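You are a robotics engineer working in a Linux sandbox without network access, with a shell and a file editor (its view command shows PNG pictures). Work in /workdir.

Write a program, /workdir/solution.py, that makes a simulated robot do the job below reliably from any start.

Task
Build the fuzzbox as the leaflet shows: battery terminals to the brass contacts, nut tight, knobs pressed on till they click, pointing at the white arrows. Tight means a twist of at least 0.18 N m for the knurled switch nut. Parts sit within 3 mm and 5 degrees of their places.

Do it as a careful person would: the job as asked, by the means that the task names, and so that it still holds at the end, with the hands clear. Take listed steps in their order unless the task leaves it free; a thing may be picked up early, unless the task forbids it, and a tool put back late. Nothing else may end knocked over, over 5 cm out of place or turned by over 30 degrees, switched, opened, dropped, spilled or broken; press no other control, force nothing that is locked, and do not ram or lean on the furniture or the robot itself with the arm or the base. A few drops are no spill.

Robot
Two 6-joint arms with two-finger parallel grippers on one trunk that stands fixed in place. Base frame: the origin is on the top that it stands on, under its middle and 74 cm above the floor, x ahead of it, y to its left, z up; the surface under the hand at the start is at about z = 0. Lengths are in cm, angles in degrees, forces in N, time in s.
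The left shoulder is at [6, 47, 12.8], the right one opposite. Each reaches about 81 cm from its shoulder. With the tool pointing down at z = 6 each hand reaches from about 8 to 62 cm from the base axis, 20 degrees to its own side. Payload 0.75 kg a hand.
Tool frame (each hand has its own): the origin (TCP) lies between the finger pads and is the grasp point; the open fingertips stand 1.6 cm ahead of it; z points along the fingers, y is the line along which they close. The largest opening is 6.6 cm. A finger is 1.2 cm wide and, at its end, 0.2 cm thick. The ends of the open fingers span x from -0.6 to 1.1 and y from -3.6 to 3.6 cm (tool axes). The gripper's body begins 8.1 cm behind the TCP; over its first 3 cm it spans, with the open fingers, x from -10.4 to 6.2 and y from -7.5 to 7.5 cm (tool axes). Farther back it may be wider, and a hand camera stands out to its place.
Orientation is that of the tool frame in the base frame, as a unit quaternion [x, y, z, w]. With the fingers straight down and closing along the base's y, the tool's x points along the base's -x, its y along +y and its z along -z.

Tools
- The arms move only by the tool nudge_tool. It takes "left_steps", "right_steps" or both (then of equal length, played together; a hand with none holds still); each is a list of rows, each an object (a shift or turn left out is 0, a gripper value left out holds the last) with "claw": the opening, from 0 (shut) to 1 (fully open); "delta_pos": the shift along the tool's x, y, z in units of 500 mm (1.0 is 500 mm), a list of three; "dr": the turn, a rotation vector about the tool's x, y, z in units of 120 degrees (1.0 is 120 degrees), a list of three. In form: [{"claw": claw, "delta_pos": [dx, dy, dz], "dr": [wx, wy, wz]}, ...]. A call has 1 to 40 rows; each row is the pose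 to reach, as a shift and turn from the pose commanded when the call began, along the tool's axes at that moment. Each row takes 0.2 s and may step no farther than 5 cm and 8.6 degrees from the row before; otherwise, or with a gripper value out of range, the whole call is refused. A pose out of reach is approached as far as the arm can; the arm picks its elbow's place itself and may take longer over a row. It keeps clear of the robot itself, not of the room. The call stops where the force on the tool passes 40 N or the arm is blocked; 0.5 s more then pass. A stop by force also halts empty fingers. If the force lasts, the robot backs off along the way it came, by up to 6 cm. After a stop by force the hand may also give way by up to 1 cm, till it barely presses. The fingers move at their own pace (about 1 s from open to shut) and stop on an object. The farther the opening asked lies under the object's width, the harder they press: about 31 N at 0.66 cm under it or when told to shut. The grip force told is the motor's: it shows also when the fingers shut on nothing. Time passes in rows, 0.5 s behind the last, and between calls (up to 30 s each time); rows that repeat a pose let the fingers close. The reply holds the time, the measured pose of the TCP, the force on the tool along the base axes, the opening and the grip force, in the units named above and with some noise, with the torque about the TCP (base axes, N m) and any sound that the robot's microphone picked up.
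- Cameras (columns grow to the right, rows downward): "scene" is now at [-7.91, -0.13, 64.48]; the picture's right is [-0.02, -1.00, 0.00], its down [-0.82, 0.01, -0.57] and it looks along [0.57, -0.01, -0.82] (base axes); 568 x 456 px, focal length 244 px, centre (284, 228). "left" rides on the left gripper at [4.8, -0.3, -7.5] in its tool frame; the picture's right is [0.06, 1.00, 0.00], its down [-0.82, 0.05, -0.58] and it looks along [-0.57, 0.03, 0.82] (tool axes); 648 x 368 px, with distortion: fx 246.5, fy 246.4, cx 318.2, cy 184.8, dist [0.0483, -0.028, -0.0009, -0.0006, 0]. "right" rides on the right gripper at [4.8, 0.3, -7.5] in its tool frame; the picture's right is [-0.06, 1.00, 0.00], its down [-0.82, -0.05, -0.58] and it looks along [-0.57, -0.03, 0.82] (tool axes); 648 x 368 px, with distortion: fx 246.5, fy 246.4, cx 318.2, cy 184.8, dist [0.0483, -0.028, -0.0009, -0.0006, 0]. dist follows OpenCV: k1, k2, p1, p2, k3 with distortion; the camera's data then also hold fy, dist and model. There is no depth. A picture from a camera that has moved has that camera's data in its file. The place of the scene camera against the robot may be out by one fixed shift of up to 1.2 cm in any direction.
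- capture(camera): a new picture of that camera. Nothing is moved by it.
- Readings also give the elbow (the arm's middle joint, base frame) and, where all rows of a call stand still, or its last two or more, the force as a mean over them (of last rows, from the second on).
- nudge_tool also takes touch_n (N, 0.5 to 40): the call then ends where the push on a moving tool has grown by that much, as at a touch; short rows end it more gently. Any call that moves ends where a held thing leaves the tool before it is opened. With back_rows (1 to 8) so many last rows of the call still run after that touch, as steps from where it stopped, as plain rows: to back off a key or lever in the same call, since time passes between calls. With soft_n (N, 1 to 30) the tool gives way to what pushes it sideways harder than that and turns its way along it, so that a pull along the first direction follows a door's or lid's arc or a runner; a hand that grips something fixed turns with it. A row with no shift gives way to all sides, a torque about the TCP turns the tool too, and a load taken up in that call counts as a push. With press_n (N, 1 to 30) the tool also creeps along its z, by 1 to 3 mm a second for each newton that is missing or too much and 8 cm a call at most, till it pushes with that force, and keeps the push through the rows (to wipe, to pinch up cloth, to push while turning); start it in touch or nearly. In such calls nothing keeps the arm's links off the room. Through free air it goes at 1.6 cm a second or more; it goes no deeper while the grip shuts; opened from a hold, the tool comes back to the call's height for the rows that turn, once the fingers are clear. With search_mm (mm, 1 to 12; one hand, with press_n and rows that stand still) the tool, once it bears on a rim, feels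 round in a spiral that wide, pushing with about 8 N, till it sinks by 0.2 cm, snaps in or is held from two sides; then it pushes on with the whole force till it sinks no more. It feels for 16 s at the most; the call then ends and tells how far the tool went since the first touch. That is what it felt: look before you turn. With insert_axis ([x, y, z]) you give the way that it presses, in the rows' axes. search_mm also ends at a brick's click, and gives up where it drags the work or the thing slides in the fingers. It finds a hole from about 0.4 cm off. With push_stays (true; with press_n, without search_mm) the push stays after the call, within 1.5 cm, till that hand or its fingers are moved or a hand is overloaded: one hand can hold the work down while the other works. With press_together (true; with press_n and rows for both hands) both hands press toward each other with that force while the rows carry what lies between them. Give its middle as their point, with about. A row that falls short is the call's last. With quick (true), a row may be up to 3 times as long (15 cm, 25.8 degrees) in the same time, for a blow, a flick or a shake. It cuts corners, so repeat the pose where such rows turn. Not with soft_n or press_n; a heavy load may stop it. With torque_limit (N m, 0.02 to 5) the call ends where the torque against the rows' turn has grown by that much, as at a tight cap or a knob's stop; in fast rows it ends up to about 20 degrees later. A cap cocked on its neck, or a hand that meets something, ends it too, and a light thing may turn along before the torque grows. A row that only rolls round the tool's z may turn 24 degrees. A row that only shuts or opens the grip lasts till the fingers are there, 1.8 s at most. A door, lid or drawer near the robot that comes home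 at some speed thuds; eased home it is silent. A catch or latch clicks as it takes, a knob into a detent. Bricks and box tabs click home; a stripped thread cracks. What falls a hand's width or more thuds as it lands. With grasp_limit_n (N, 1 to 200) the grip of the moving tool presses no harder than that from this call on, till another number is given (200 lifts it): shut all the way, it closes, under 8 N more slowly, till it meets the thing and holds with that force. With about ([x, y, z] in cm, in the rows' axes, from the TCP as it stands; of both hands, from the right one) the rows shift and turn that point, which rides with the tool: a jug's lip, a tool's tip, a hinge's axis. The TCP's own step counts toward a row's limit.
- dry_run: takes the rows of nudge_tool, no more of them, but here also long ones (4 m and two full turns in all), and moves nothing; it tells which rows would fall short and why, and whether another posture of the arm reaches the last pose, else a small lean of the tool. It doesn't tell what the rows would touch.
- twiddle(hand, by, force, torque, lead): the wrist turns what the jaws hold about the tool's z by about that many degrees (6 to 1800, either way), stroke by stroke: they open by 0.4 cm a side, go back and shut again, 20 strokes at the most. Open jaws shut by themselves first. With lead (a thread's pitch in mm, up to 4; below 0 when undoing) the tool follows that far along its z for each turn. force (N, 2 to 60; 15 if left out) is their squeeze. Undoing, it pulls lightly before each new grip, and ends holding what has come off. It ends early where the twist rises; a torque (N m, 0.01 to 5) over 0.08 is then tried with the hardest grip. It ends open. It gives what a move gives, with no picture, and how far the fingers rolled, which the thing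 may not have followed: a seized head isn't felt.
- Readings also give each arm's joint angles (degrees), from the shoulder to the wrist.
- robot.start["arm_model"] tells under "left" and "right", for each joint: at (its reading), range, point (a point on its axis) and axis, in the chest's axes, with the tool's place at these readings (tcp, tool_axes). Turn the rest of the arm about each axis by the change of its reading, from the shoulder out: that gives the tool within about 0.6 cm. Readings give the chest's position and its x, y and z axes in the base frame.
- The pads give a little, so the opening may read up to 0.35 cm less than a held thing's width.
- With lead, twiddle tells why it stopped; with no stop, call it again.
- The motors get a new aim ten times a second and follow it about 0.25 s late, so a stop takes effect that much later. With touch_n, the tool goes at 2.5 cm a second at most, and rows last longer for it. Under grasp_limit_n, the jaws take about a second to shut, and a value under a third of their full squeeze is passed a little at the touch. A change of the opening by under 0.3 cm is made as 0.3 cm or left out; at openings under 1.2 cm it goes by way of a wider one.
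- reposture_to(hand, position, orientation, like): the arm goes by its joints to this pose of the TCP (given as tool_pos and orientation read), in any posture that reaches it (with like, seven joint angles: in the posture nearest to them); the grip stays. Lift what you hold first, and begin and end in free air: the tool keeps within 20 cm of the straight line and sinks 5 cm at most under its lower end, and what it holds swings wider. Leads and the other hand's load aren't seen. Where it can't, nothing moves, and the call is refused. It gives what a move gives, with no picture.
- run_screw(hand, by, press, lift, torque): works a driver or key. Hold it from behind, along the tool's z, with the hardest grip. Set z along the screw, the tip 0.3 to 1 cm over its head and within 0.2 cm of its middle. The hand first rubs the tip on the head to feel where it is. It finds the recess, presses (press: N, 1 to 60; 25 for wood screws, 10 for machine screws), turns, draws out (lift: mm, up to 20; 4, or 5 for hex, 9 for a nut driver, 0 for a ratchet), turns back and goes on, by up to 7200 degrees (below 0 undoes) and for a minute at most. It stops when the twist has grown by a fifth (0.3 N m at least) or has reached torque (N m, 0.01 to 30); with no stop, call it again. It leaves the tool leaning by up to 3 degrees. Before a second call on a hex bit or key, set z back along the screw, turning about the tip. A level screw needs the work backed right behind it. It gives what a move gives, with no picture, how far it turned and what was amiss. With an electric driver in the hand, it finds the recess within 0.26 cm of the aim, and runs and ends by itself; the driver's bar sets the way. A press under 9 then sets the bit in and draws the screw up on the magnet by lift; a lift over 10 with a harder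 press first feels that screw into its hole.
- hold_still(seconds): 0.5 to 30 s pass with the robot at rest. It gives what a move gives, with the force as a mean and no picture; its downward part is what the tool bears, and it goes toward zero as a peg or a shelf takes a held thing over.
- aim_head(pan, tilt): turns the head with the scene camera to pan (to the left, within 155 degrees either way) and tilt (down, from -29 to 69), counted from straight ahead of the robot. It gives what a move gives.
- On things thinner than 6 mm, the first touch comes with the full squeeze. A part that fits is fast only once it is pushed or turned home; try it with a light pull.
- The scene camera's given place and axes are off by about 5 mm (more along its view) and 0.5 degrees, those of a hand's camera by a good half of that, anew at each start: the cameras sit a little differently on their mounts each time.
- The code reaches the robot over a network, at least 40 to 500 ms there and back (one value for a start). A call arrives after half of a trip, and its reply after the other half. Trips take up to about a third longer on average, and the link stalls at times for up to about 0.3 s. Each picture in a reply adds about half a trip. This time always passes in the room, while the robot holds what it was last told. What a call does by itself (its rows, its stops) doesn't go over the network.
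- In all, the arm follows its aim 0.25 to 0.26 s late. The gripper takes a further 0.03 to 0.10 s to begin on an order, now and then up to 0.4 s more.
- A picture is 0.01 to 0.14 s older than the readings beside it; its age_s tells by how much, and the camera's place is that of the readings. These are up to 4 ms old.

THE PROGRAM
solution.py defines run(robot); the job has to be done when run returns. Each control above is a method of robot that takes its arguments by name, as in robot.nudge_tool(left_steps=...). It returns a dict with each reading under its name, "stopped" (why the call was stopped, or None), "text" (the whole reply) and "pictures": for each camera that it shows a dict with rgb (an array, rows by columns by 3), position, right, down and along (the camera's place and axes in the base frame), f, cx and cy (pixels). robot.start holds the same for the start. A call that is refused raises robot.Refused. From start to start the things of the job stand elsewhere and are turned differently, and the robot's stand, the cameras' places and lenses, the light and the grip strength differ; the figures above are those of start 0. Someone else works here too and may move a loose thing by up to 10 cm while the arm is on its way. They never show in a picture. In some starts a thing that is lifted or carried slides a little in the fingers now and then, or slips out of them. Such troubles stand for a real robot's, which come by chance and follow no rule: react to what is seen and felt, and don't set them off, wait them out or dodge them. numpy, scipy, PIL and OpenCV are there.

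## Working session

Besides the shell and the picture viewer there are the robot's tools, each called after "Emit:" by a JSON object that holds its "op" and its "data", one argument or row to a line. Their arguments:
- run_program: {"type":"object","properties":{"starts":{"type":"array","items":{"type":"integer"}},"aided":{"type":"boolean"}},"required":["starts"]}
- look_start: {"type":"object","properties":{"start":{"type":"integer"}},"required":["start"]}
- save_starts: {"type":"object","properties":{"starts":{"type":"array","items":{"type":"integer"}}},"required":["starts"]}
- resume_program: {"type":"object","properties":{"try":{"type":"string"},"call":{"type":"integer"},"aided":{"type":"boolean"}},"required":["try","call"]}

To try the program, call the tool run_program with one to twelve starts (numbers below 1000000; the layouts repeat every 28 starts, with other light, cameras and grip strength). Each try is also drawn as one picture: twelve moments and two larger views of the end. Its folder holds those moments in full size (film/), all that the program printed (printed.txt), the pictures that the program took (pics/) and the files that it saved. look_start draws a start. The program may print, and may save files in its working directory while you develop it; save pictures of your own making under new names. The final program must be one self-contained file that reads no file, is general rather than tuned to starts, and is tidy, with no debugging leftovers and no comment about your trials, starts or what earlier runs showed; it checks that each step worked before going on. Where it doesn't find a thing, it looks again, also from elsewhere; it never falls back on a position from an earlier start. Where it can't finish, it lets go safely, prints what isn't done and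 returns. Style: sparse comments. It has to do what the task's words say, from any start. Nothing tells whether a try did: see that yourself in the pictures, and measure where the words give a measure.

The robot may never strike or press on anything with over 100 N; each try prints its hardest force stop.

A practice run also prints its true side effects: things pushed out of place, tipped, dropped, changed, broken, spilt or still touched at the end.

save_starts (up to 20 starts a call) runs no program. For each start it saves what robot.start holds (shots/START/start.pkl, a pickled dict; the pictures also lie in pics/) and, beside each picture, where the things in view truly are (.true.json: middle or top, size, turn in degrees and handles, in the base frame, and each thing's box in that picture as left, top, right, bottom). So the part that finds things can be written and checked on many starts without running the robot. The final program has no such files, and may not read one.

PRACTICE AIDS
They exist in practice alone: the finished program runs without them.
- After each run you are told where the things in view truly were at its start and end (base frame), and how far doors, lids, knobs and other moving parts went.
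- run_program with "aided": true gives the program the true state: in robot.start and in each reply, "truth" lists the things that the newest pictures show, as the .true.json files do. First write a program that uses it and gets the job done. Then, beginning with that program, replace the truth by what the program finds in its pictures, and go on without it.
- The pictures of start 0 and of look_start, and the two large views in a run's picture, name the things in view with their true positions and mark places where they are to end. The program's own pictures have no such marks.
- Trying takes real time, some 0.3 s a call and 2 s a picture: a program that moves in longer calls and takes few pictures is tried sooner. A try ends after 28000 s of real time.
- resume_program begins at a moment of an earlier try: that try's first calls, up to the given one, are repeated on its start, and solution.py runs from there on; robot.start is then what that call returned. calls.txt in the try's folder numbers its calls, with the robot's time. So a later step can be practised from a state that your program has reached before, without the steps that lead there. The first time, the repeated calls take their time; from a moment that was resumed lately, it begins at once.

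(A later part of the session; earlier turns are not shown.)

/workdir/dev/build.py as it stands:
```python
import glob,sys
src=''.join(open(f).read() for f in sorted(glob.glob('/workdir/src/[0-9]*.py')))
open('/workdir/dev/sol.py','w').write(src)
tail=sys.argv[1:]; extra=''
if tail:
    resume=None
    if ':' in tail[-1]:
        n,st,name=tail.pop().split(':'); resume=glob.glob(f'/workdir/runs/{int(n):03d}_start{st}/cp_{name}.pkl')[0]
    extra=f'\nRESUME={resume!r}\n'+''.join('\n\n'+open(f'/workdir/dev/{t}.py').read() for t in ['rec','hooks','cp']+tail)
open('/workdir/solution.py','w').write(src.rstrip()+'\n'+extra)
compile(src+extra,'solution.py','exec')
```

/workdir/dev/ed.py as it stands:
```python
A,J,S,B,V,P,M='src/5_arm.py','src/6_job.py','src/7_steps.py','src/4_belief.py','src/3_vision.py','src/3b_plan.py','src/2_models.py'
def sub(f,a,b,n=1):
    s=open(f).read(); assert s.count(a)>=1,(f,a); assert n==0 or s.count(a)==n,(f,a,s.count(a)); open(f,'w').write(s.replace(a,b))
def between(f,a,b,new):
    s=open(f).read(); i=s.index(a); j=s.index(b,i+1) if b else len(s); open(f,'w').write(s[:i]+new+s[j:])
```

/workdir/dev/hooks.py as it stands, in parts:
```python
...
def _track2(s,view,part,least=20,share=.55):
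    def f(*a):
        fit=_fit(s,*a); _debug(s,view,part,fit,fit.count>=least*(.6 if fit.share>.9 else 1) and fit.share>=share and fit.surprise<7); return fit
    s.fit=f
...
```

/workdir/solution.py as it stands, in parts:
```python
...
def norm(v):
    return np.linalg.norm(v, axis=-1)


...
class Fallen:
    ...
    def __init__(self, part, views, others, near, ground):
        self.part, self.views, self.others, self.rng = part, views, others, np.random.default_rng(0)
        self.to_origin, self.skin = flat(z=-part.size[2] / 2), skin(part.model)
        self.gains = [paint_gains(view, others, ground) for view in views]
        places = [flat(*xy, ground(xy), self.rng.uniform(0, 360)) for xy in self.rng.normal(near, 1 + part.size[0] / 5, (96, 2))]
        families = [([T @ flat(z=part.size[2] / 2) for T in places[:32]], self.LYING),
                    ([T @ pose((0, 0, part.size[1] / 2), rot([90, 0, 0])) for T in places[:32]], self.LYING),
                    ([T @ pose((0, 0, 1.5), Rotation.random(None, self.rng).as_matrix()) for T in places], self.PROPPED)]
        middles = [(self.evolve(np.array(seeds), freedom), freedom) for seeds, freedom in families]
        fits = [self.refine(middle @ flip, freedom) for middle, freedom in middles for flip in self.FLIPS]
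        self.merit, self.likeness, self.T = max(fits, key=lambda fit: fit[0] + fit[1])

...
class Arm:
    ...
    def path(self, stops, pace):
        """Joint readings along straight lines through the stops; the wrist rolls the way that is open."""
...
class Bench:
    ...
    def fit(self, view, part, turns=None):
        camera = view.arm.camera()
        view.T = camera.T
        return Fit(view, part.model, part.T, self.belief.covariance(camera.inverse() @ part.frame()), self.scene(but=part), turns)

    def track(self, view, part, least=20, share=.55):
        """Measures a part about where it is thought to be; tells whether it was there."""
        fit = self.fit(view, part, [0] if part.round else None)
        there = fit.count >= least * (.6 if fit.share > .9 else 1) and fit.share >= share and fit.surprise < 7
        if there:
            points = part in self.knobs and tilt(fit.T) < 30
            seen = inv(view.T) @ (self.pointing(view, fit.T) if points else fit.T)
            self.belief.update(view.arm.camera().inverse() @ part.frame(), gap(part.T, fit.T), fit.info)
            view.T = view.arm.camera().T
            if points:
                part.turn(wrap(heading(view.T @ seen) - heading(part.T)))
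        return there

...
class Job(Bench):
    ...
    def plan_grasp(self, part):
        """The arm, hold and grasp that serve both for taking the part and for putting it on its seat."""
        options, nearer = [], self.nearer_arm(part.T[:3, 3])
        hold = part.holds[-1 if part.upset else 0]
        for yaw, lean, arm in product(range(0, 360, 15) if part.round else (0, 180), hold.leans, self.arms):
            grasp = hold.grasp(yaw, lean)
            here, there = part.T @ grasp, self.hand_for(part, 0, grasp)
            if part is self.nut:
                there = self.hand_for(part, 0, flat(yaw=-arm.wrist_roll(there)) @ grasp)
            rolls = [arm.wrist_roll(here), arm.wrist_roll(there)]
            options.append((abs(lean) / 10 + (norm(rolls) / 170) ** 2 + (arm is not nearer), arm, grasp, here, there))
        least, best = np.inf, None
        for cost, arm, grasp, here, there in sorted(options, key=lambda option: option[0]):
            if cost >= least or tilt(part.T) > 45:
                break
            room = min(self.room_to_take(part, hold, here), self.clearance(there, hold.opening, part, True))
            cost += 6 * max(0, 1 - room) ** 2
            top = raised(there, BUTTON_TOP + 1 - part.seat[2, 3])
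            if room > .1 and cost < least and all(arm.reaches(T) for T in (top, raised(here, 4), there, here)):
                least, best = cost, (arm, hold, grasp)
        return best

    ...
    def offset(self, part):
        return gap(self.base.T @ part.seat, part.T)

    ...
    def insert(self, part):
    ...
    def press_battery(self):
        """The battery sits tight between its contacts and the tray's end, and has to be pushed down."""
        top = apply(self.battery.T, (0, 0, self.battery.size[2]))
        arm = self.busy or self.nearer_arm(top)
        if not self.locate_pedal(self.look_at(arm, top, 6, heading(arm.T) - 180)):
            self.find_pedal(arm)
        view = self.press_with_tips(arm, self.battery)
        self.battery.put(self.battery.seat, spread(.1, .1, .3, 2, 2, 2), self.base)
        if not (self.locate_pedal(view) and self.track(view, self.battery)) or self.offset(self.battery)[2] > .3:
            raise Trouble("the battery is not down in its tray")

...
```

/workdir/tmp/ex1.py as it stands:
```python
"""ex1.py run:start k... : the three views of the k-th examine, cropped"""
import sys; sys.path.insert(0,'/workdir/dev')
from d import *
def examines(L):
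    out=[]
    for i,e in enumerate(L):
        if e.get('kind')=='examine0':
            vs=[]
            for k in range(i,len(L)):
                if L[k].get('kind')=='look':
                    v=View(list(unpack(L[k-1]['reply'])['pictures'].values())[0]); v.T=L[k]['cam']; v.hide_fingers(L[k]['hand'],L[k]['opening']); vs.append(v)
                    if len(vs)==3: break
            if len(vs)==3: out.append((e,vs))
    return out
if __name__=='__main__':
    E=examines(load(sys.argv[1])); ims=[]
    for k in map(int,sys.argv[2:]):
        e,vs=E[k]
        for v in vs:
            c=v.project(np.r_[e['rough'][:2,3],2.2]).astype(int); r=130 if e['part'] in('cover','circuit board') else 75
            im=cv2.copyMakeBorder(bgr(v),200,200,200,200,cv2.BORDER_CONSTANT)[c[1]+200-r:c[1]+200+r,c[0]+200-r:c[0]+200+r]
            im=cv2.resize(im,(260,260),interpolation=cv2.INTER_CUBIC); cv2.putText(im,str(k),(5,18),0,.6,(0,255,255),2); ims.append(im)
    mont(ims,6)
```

```bash
cd /workdir && cat src/3_vision.py | sed -n 1,190p
```

```text
# ---------------------------------------------------------------- pictures

def sample(image, uv):
    grid = uv.astype(np.float32).reshape(len(uv), -1, 2)
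    values = cv2.remap(image, grid[..., 0], grid[..., 1], cv2.INTER_LINEAR, borderMode=cv2.BORDER_REPLICATE)
    return values.reshape(*uv.shape[:-1], -1)


def fill_hull(mask, uv):
    cv2.fillConvexPoly(mask, cv2.convexHull(np.round(uv).astype(np.int32)), 1)


def camera_pose(picture):
    axes = np.array([picture["right"], picture["down"], picture["along"]]).T
    return pose(picture["position"], Rotation.from_matrix(axes).as_matrix())


class View:
    def __init__(self, picture):
        self.image = picture["rgb"].astype(np.float32)
        self.tone = tone(cv2.GaussianBlur(self.image, (0, 0), .7))
        self.focal = np.array([picture["f"], picture.get("fy", picture["f"])])
        self.centre = np.array([picture["cx"], picture["cy"]])
        self.distortion = np.array(picture.get("dist", np.zeros(5)), float)
        self.T = camera_pose(picture)
        self.free = np.ones(self.image.shape[:2], bool)

    def pixels(self, points):
        u, v = np.moveaxis(points[..., :2] / np.maximum(points[..., 2:], .3), -1, 0)
        k1, k2, p1, p2, k3 = self.distortion
        r2 = np.minimum(u * u + v * v, 3)
        radial = 1 + r2 * (k1 + r2 * (k2 + r2 * k3))
        return self.centre + self.focal * np.stack([u * radial + 2 * p1 * u * v + p2 * (r2 + 2 * u * u),
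                                                    v * radial + 2 * p2 * u * v + p1 * (r2 + 2 * v * v)], -1)

    def project(self, points):
        return self.pixels(apply(inv(self.T), points))

    def rays(self, uv):
        K = np.array([[self.focal[0], 0, self.centre[0]], [0, self.focal[1], self.centre[1]], [0, 0, 1]])
        xy = cv2.undistortPoints(np.array(uv, float).reshape(-1, 1, 2), K, self.distortion).reshape(-1, 2)
        return np.c_[xy, np.ones(len(xy))] @ self.T[:3, :3].T

    def on_level(self, uv, z):
        rays = self.rays(uv)
        return self.T[:3, 3] + rays * (z - self.T[2, 3]) / np.minimum(rays[:, 2:], -1e-3)

    def shows(self, uv):
        size = np.array(self.free.shape[::-1])
        i = np.clip(np.round(uv).astype(int), 0, size - 1)
        return ((uv > 3) & (uv < size - 4)).all(-1) & self.free[i[..., 1], i[..., 0]]

    def hide_fingers(self, hand, opening):
        mask = np.zeros(self.free.shape, np.uint8)
        for side in (1, -1):
            wedge = finger_section(side, opening, 1.7) + finger_section(side, opening, -4.6)
            root = [(x, side * y, z) for x, z in ((1.8, -2.4), (-2.4, -4.6)) for y in (opening / 2 + .7, 12)]
            for corners in (wedge, root):
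                fill_hull(mask, self.project(apply(hand, corners)))
        self.free = cv2.dilate(mask, np.ones((9, 9), np.uint8)) == 0


class Edges:
    """The edge points of a model that a view should show, with the colour step across each."""

    def __init__(self, view, model, T, others, spacing=2.5):
        eye, to_camera = view.T[:3, 3], inv(view.T) @ T
        solids = [solid for solid in model if solid.edges]
        outlines = [solid.outline(apply(inv(T), eye)) for solid in solids]
        points, tangents = (np.vstack(column) for column in zip(*outlines))
        own, trust = np.repeat([(solid.paint, solid.edges) for solid in solids], [len(p) for p, _ in outlines], 0).T
        seen = apply(to_camera, points)
        uv = view.pixels(seen)
        along = view.pixels(seen + .01 * tangents @ to_camera[:3, :3].T) - uv
        index = np.flatnonzero((seen[:, 2] > 2) & view.shows(uv) & (norm(along) * seen[:, 2] > .002 * view.focal[0]))

        world = apply(T, points[index])
        depth, rays = norm(world - eye), unit(world - eye)
        across = unit(np.cross(rays, tangents[index] @ T[:3, :3].T))
        probes = rays + np.array([-2.4, -.6, .6, 2.4])[:, None, None] / view.focal[0] * across
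        hit, paint = (a.reshape(4, -1) for a in cast([(model, T), *others], eye, probes.reshape(-1, 3)))
        paint[np.isinf(hit)] = PAINT["mat"]
        a, b, nearest = paint[1], paint[2], hit[1:3].min(0)
        step = TONE[b] - TONE[a]
        weights = step / (TONE_VAR[a] + TONE_VAR[b])
        contrast = (weights * step).sum(1)
        shiny = (a == PAINT["mirror"]) != (b == PAINT["mirror"])
        keep = np.flatnonzero((paint[0] == a) & (paint[3] == b) & ((contrast > 1.4) | shiny) & (abs(nearest - depth) < .3)
                              & ((a == own[index]) | (b == own[index])))
        cells = np.round(uv[index[keep]] / spacing).astype(int) @ [1, 1000] + (a[keep] * 30 + b[keep]) * 10 ** 6
        keep = keep[np.unique(cells, return_index=True)[1]]

        self.view, self.index = view, index[keep]
        self.points, self.uv, self.trust = points[self.index], uv[self.index], trust[self.index]
        self.weights, self.shiny = weights[keep] / np.maximum(contrast[keep, None], 1), shiny[keep]
        normals = unit(along[self.index] @ [[0, 1], [-1, 0]])
        outward = ((view.project(world[keep] + .01 * across[keep]) - self.uv) * normals).sum(1)
        self.normals = normals * np.sign(outward)[:, None]

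    def rise(self, steps):
        """How much of the expected colour step there is; at a mirror's rim any step counts."""
        return np.where(self.shiny[:, None], 1.2 * norm(steps), (steps * self.weights[:, None]).sum(2))

    def profiles(self, image, uv, reach):
        offsets = np.arange(-reach, reach + .25, .5)
        line = uv[:, None] + offsets[:, None] * self.normals[:, None]
        sideways = (self.normals @ [[0, 1], [-1, 0]])[:, None]
        return offsets, sum(sample(image, line + k * sideways) for k in (-1, 0, 1)) / 3

    def measure(self, reach):
        """How far along its normal each edge lies in the picture, and whether it is there at all."""
        offsets, tones = self.profiles(self.view.tone, self.uv, reach + 1.5)
        rise, offsets = self.rise(tones[:, 6:] - tones[:, :-6]), offsets[3:-3]
        peaks = np.zeros_like(rise)
        peaks[:, 1:-1] = rise[:, 1:-1] * (rise[:, 1:-1] >= rise[:, :-2]) * (rise[:, 1:-1] > rise[:, 2:])
        best = np.argmax(np.minimum(peaks, .9) * np.exp(-.5 * (offsets / reach) ** 2), 1)
        shift = offsets[best]
        for _ in range(2):
            _, colours = self.profiles(self.view.image, self.uv + shift[:, None] * self.normals, 2.25)
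            before = colours[:, :2].mean(1)
            jump = colours[:, -2:].mean(1) - before
            past = ((colours.mean(1) - before) * jump).sum(1) / np.maximum((jump * jump).sum(1), 1)
            shift = shift + np.clip(5 * (.5 - past), -1, 1)
        clear = (peaks[np.arange(len(best)), best] > .2) & (norm(jump) > 10)
        return shift, clear & self.view.shows(self.uv + shift[:, None] * self.normals)

    def linearise(self, T):
        to_camera = inv(self.view.T) @ T
        seen = apply(to_camera, self.points)
        uv = self.view.pixels(seen)
        slope = np.stack([((self.view.pixels(seen + .01 * axis) - uv) * self.normals).sum(1) / .01
                          for axis in to_camera[:3, :3].T], 1)
        return ((uv - self.uv) * self.normals).sum(1), np.c_[slope, np.cross(self.points, slope) * RAD]


class Fit:
    """The pose of a model that best fits a view's edges and a prior pose with covariance."""

    def __init__(self, view, model, prior, covariance, others=(), turns=None):
        self.T, self.info = prior, np.zeros((6, 6))
        self.count = self.share = self.merit = self.surprise = 0
        stiffness = np.linalg.inv(covariance)
        edges = Edges(view, model, prior, others, spacing=5)
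        if len(edges.uv) < 6:
            return
        slope = edges.linearise(prior)[1]
        doubt = np.sqrt(np.percentile(((slope @ covariance) * slope).sum(1), 80))
        if turns is None:
            step = min(10, 5 / RAD / (np.ptp(edges.uv, axis=0).max() / 2))
            count = int(2.5 * np.sqrt(covariance[5, 5]) / step + .5)
            turns = step * np.arange(-count, count + 1)
        if doubt > 1.5 or len(turns) > 1:
            self.search(view, model, others, stiffness, np.clip(3 * doubt, 8, 90), turns)
        for reach in (6, 4, 2.5, 2.5):
            edges = Edges(view, model, self.T, others)
            if len(edges.uv) < 8:
                return
            shift, clear = edges.measure(reach)
            for scale in np.maximum(1.3 * reach / np.array([1, 2, 3, 3]), 1.7):
                now, slope = edges.linearise(self.T)
                miss = shift - now
                weight = edges.trust * clear * np.maximum(1 - (miss / scale) ** 2, 0) ** 2
                weight *= 4 / max(1, weight.sum() / 40)
                info = slope.T @ (slope * weight[:, None])
                pull = slope.T @ (weight * miss) - stiffness @ gap(prior, self.T)
                self.T = bump(self.T, np.linalg.solve(info + stiffness, pull))
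        self.edges, self.found, self.info = edges, clear & (abs(miss) < 1.2), info
        self.count, self.share, self.merit = self.found.sum(), self.found.mean(), (self.found - .4).sum()
        step = gap(prior, self.T)
        self.surprise = np.sqrt(step @ stiffness @ step)

    def search(self, view, model, others, stiffness, reach, turns):
        steps = 2. * np.arange(-(reach // 2), reach // 2 + 1)
        shifts = np.stack(np.meshgrid(steps, steps), -1).reshape(-1, 2)
        soft, prior, best = cv2.GaussianBlur(view.tone, (0, 0), 1), self.T, -1
        for turn in turns:
            T = prior @ flat(yaw=turn)
            edges = Edges(view, model, T, others, spacing=5)
            if len(edges.uv) < 6:
                continue
            uv, across = edges.uv[:, None] + shifts, 2 * edges.normals[:, None]
            rise = edges.rise(sample(soft, uv + across) - sample(soft, uv - across))
            score = (np.clip(rise, -.1, .6) * view.shows(uv)).mean(0) * (1 - .15 * (norm(shifts) / reach) ** 2)
            if score.max() > best:
                best, slope = score.max(), edges.linearise(T)[1]
                weighted = slope.T * 4 / len(slope)
                pull = weighted @ edges.normals @ shifts[score.argmax()]
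                self.T = bump(T, np.linalg.solve(weighted @ slope + stiffness, pull))
```

```bash
cd /workdir && grep -h "LOWER battery" runs/051_start*/dev.txt; for s in 12 13 14; do grep -h "MISS battery" runs/051_start$s/dev.txt; done; sed -n 1,216p src/2_models.py
```

```text
LOWER battery True off [ 0.01 -0.01  0.33  0.63 -0.55  0.14]
LOWER battery True off [ 0.07  0.04  0.29  0.53 -0.1   0.2 ]
LOWER battery True off [ 0.06  0.04  0.23  1.19 -0.7   0.17]
LOWER battery True off [ 0.11  0.08  0.34  0.14 -0.27  0.13]
LOWER battery True off [ 0.1   0.07  0.31  0.88 -0.34  0.17]
LOWER battery True off [ 0.05  0.05  0.22  0.62 -0.1  -0.  ]
LOWER battery True off [-0.12  0.01  0.52  0.5   1.51  0.17]
LOWER battery True off [ 0.06  0.04  0.12  0.53 -0.22 -0.64]
LOWER battery True off [ 0.12  0.07  0.34  0.48 -0.3  -0.12]
LOWER battery True off [ 0.04  0.07  0.41  0.67  0.65 -0.28]
LOWER battery True off [-0.09 -0.01  0.4   0.94 -0.76  0.62]
LOWER battery True off [0.04 0.05 0.21 0.15 1.44 0.01]
MISS battery [-0.07 -0.02  0.5   0.77  1.38  0.17]
MISS battery [-0.08 -0.03  0.27 -0.23  0.26 -0.32]
MISS battery [-0.04  0.03  0.52 -0.64  2.49  0.04]
MISS battery [ 0.05  0.    0.12  1.03 -1.74  0.66]
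MISS battery [0.01 0.01 0.35 0.77 1.02 0.4 ]
MISS battery [-0.05 -0.02  0.24  0.18  0.07 -0.17]
# ---------------------------------------------------------------- solid models

def tone(rgb):
    """Log brightness and two log colour ratios: a colour cast only shifts them."""
    r, g, b = np.moveaxis(np.log(np.asarray(rgb, np.float32) + 12), -1, 0)
    return np.stack([(r + g + b) / 3, r - b, g - (r + b) / 2], -1)


# typical colour, spread of brightness, spread of hue
PAINTS = {
    "any": ((128, 128, 128), 9, 9),
    "mat": ((72, 105, 138), .3, .08),
    "wood": ((190, 160, 120), .35, .1),
    "plate": ((150, 138, 132), .6, .08),
    "black": ((33, 31, 32), .35, .2),
    "blue": ((30, 42, 110), .4, .15),
    "brass": ((160, 115, 40), .6, .15),
    "steel": ((130, 125, 122), 1.2, .2),
    "tin": ((140, 125, 112), .5, .1),
    "mirror": ((128, 128, 128), 9, 9),
    "knurl": ((128, 128, 128), 9, 9),
    "green": ((25, 78, 35), .35, .15),
    "orange": ((235, 115, 40), .3, .15),
    "yellow": ((225, 200, 55), .35, .15),
    "white": ((235, 230, 225), .2, .08),
    "finger": ((40, 36, 35), .35, 2),
    "light": ((140, 140, 140), .4, 2),
}
PAINT = {name: i for i, name in enumerate(PAINTS)}
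SHINY = [PAINT["mirror"], PAINT["knurl"]]
TONE = tone([colour for colour, _, _ in PAINTS.values()])
TONE_VAR = np.square([(light, hue, .7 * hue) for _, light, hue in PAINTS.values()])


def line_points(ends):
    points, tangents = [], []
    for a, b in ends:
        n = int(norm(b - a) / .16 + .513) + 1
        points.append(a + (b - a) * ((np.arange(n) + .5) / n)[:, None])
        tangents.append(np.tile(unit(b - a), (n, 1)))
    return np.vstack(points), np.vstack(tangents)


class Solid:
    """A convex body between two level polygons, both given anticlockwise; edges: how far they count in a fit."""

    def __init__(self, paint, low, high, edges=True):
        self.paint, self.edges = PAINT[paint], edges
        self.low, self.high = low, high = np.array(low, float), np.array(high, float)
        self.z = low[0, 2], high[0, 2]
        self.thin = self.z[1] - self.z[0] < .05
        sides = unit(np.cross(np.roll(low, -1, 0) - low, high - low))
        self.normals = np.vstack([sides, [0, 0, 1], [0, 0, -1]])
        self.offsets = np.r_[(sides * low).sum(1), self.z[1], -self.z[0]]
        self.points, self.tangents = self.rims()

    def rims(self):
        ends = list(zip(self.high, np.roll(self.high, -1, 0)))
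        if not self.thin:
            ends += [*zip(self.low, np.roll(self.low, -1, 0)), *zip(self.low, self.high)]
        return line_points(ends)

    def outline(self, eye):
        return self.points, self.tangents


class Cone(Solid):
    def __init__(self, paint, x, y, r0, r1, z0, z1, edges=True):
        self.axis, self.radii = np.array([x, y], float), (r0, r1)
        angles = np.linspace(0, 2 * np.pi, 24 if r0 > .6 else 14, endpoint=False)
        grow = 2 / (1 + np.cos(angles[1] / 2))
        super().__init__(paint, self.ring(grow * r0, z0, angles), self.ring(grow * r1, z1, angles), edges)

    def ring(self, r, z, angles):
        return np.c_[self.axis + r * np.c_[np.cos(angles), np.sin(angles)], np.full(len(angles), z)]

    def rims(self):
        points, tangents = [], []
        for r, z in list(zip(self.radii, self.z))[int(self.thin):]:
            angles = np.linspace(0, 2 * np.pi, int(r * 41.3) + 6, endpoint=False)
            points.append(self.ring(r, z, angles))
            tangents.append(np.c_[-np.sin(angles), np.cos(angles), 0 * angles])
        return np.vstack(points), np.vstack(tangents)

    def outline(self, eye):
        if self.thin:
            return self.points, self.tangents
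        (r0, r1), (z0, z1), away = self.radii, self.z, eye[:2] - self.axis
        cosine = (r0 + (r1 - r0) * (eye[2] - z0) / (z1 - z0)) / max(norm(away), 1e-6)
        angles = np.arctan2(away[1], away[0]) + np.array([1, -1]) * np.arccos(np.clip(cosine, -1, 1))
        points, tangents = line_points(zip(self.ring(r0, z0, angles), self.ring(r1, z1, angles)))
        return np.vstack([self.points, points]), np.vstack([self.tangents, tangents])


class Hole(Cone):
    """A hole in a level face, of which only the near rim shows sharply."""

    def __init__(self, x, radius, z):
        super().__init__("mirror", x, 0, radius, radius, z, z + .005)

    def outline(self, eye):
        near = (self.points[:, :2] - self.axis) @ (eye[:2] - self.axis) > 0
        return self.points[near], self.tangents[near]


def oblong(x0, x1, y0, y1, z):
    (x0, x1), (y0, y1) = sorted((x0, x1)), sorted((y0, y1))
    return [(x0, y0, z), (x1, y0, z), (x1, y1, z), (x0, y1, z)]


def box(paint, x0, x1, y0, y1, z0, z1, edges=True):
    return Solid(paint, oblong(x0, x1, y0, y1, z0), oblong(x0, x1, y0, y1, z1), edges)


def decal(paint, corners, z):
    return Solid(paint, [(x, y, z) for x, y in corners], [(x, y, z + .005) for x, y in corners])


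# Each part has its origin under its middle. On the base, +x is the switch's end and +y the arrows' side.
PLATE_TOP, POST_TOP, PIN_TOP, BUTTON_TOP, COVER_HEIGHT = .3, 2.12, 3.12, 5.63, 3.4
SHAFTS, SWITCH = (-5.6, -2.2, 1.2), 5.6
BOARD_X, BATTERY_X = -1.9, -2.5
THREAD, PITCH = .58, .1
MAT_Z = 1.1


def base_model():
    model = [box("mat", -8, 8, -2.9, 2.9, 0, PLATE_TOP - .02, edges=False),
             box("plate", -8, 8, -2.9, 2.9, PLATE_TOP - .02, PLATE_TOP),
             box("blue", SWITCH - .87, SWITCH + .87, -.87, .87, PLATE_TOP, 3.375),
             Cone("steel", SWITCH, 0, .6, .6, 3.375, 4.65),
             Cone("steel", SWITCH, 0, .4, .4, 4.65, 5.15),
             Cone("steel", SWITCH, 0, .5, .5, 5.15, BUTTON_TOP - .12),
             Cone("steel", SWITCH, 0, .5, .35, BUTTON_TOP - .12, BUTTON_TOP),
             box("black", .03, .3, -1.67, 1.67, PLATE_TOP, 1.11),
             box("black", -5.28, -5, -1.41, 1.41, PLATE_TOP, 1.59)]
    for side in (1, -1):
        model += [box("black", -1.06, .3, side * 1.41, side * 1.67, PLATE_TOP, 1.11),
                  box("black", -5.28, -3.91, side * 1.41, side * 1.67, PLATE_TOP, 1.11),
                  box("brass", -5.45, -5.01, side * .17, side * 1.1, .69, 2)]
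        for end in (1, -1):
            model += [Cone("any", BOARD_X + end * 4.9, side * 1.6, .42, .42, PLATE_TOP, POST_TOP, edges=False),
                      box("any", end * 7.1, end * 7.7, side * 2, side * 2.6, PLATE_TOP, .8, edges=False)]
        model.append(Cone("any", BOARD_X + side * 4.9, 1.6, .22, .15, POST_TOP, PIN_TOP, edges=False))
    return model


def battery_model():
    return [box("yellow", -2.05, 2.4, -1.3, 1.3, 0, 1.67),
            Solid("yellow", oblong(-2.05, 2.4, -1.3, 1.3, 1.67), oblong(-1.97, 2.32, -1.22, 1.22, 1.75)),
            box("black", -1.97, -.68, -1.24, 1.24, 1.75, 1.755),
            box("any", -2.4, -2.05, -1, 1, .45, 1.3, edges=False),
            box("any", -.5, 2.05, -1.05, 1.05, 1.75, 1.755, edges=False)]


def board_model():
    model = [box("green", -5.5, 5.5, -2.2, 2.2, 0, .16)]
    for x in np.subtract(SHAFTS, BOARD_X):
        model += [Cone("any", x, 0, .8, .8, .16, 1.14, edges=False),
                  Cone("tin", x, 0, .8, .8, 1.14, 1.17),
                  Cone("brass", x, 0, .4, .4, 1.17, 1.67),
                  Cone("steel", x, 0, .29, .29, 1.67, 2.55),
                  Cone("steel", x, 0, .29, .15, 2.55, 2.9)]
    return model + [Cone("any", x, -.85, .3, .3, .16, 1, edges=False) for x in (-2, 1.45, 4.7)]


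def cover_model():
    top, shoulder = COVER_HEIGHT, COVER_HEIGHT - .21
    model = [box("orange", -7.97, 7.97, -2.87, 2.87, 0, shoulder, edges=.12),
             Solid("orange", oblong(-7.97, 7.97, -2.87, 2.87, shoulder), oblong(-7.76, 7.76, -2.66, 2.66, top), edges=.12),
             Hole(SWITCH, .64, top)]
    for x in SHAFTS:
        model += [Hole(x, .49, top), decal("white", [(x, 1.205), (x + .475, 2.262), (x - .475, 2.262)], top)]
    return model


def nut_model():
    return [Cone("knurl", 0, 0, 1.32, 1.32, .26, 1.19, edges=False),
            Cone("mirror", 0, 0, .93, .93, 0, .25, edges=False),
            Cone("mirror", 0, 0, 1.33, 1.33, 1.19, 1.2), Cone("any", 0, 0, .645, .645, 1.2, 1.205),
            Cone("mirror", 0, 0, 1.33, 1.33, .25, .26), Cone("any", 0, 0, .645, .645, -.005, 0)]


def knob_model():
    return [Cone("black", 0, 0, 1, .89, 0, 1.7), box("white", -.115, .115, 0, .92, 1.7, 1.71),
            Solid("white", oblong(-.115, .115, .8, .985, .4), oblong(-.115, .115, .8, .92, 1.7), edges=False)]


def finger_section(side, opening, z):
    """Corners of a finger's cross section at height z of the tool frame."""
    x0, x1, y0, y1 = np.array([-.127, .866, -.025, .1]) + (1.7 - z) * np.array([-.362, .224, .102, .39])
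    return oblong(x0, x1, side * (opening / 2 + y0), side * (opening / 2 + y1), z)


def fingers_model(opening):
    model = [box("light", -90, 90, -90, 90, 30, 31, edges=False)]
    for side in (1, -1):
        model += [Solid("finger", finger_section(side, opening, -1.4), finger_section(side, opening, 1.7)),
                  box("any", -3, 4, side * (opening / 2 - .2), side * (opening / 2 + 3), -5, -1.3, edges=False)]
    return model


def cast(scene, eye, rays):
    """Distance to, and paint of, the first solid along each ray."""
    nearest, paint = np.full(len(rays), np.inf), np.zeros(len(rays), int)
    for model, T in scene:
        origin, directions = apply(inv(T), eye), (rays @ T[:3, :3]).T
        for solid in model:
            slope = solid.normals @ directions
            t = (solid.offsets - solid.normals @ origin)[:, None] / np.where(abs(slope) < 1e-9, 1e-9, slope)
            enter, leave = np.where(slope < 0, t, -np.inf).max(0), np.where(slope < 0, np.inf, t).min(0)
            hit = (enter < leave) & (enter > 0) & (enter < nearest)
            nearest[hit], paint[hit] = enter[hit], solid.paint
    return nearest, paint
```

```bash
cd /workdir && cat > tmp/e1.py <<'E'
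import sys; sys.path.insert(0,'dev')
from ed import *
sub(S,"""            options.append((abs(lean) / 10 + (norm(rolls) / 170) ** 2 + (arm is not nearer), arm, grasp, here, there))""",
"""            cost = abs(lean) / 10 + (norm(rolls) / 170) ** 2 + part.round * max(0, abs(rolls[1]) - 135) / 8 + (arm is not nearer)
            options.append((cost, arm, grasp, here, there))""")
sub(S,"self.offset(self.battery)[2] > .3:","self.offset(self.battery)[2] > .4:")
sub(J,"fit.count >= least * (.6 if fit.share > .9 else 1) and","fit.count >= (min(.6 * least, 20) if fit.share > .9 else least) and")
sub(P,"self.merit, self.likeness, self.T = max","self.merit, _, self.T = max")
E
python3 tmp/e1.py && sed -i 's/fit.count>=least\*(.6 if fit.share>.9 else 1)/fit.count>=(min(.6*least,20) if fit.share>.9 else least)/' dev/hooks.py && grep -n "likeness" -r dev tmp/*.py src | head; python3 dev/build.py drop x13 full && tail -5 solution.py
```

```text
dev/sol.py:660:        self.merit, self.likeness, self.T = max(fits, key=lambda fit: fit[0] + fit[1])
tmp/e1.py:8:sub(P,"self.merit, self.likeness, self.T = max","self.merit, _, self.T = max")
tmp/lk3.py:12:        print(r,k,part.name[:3],'E%.0f L%.0f'%(f.merit,f.likeness),'same' if same else f'{mid.round(1)} z{T[:3,2]} low {part.vertices(T)[:,2].min()-g:.1f} | '+(old[k].strip().replace(part.name,'') if k<len(old) else f"{e['rough'][:3,2]}"),flush=True,end='; ' if same else '\n')
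    except Exception:
        import traceback; print(traceback.format_exc())
    finally:
        robot.save(); open('dev.txt','w').write('\n'.join(_lines)+'\n')
        _bi.print('; '.join(l.replace('trouble: ','')[:30] for l in _lines if l.startswith(('trouble','Trace','TURN','DONE','GAVEUP','DROP')))[:330])
```

```bash
cd /workdir && sed -i "s/'E%.0f L%.0f'%(f.merit,f.likeness)/'E%.0f'%f.merit/" tmp/lk3.py && python3 dev/build.py drop x13 full && grep -c likeness solution.py
```

```text
0
```

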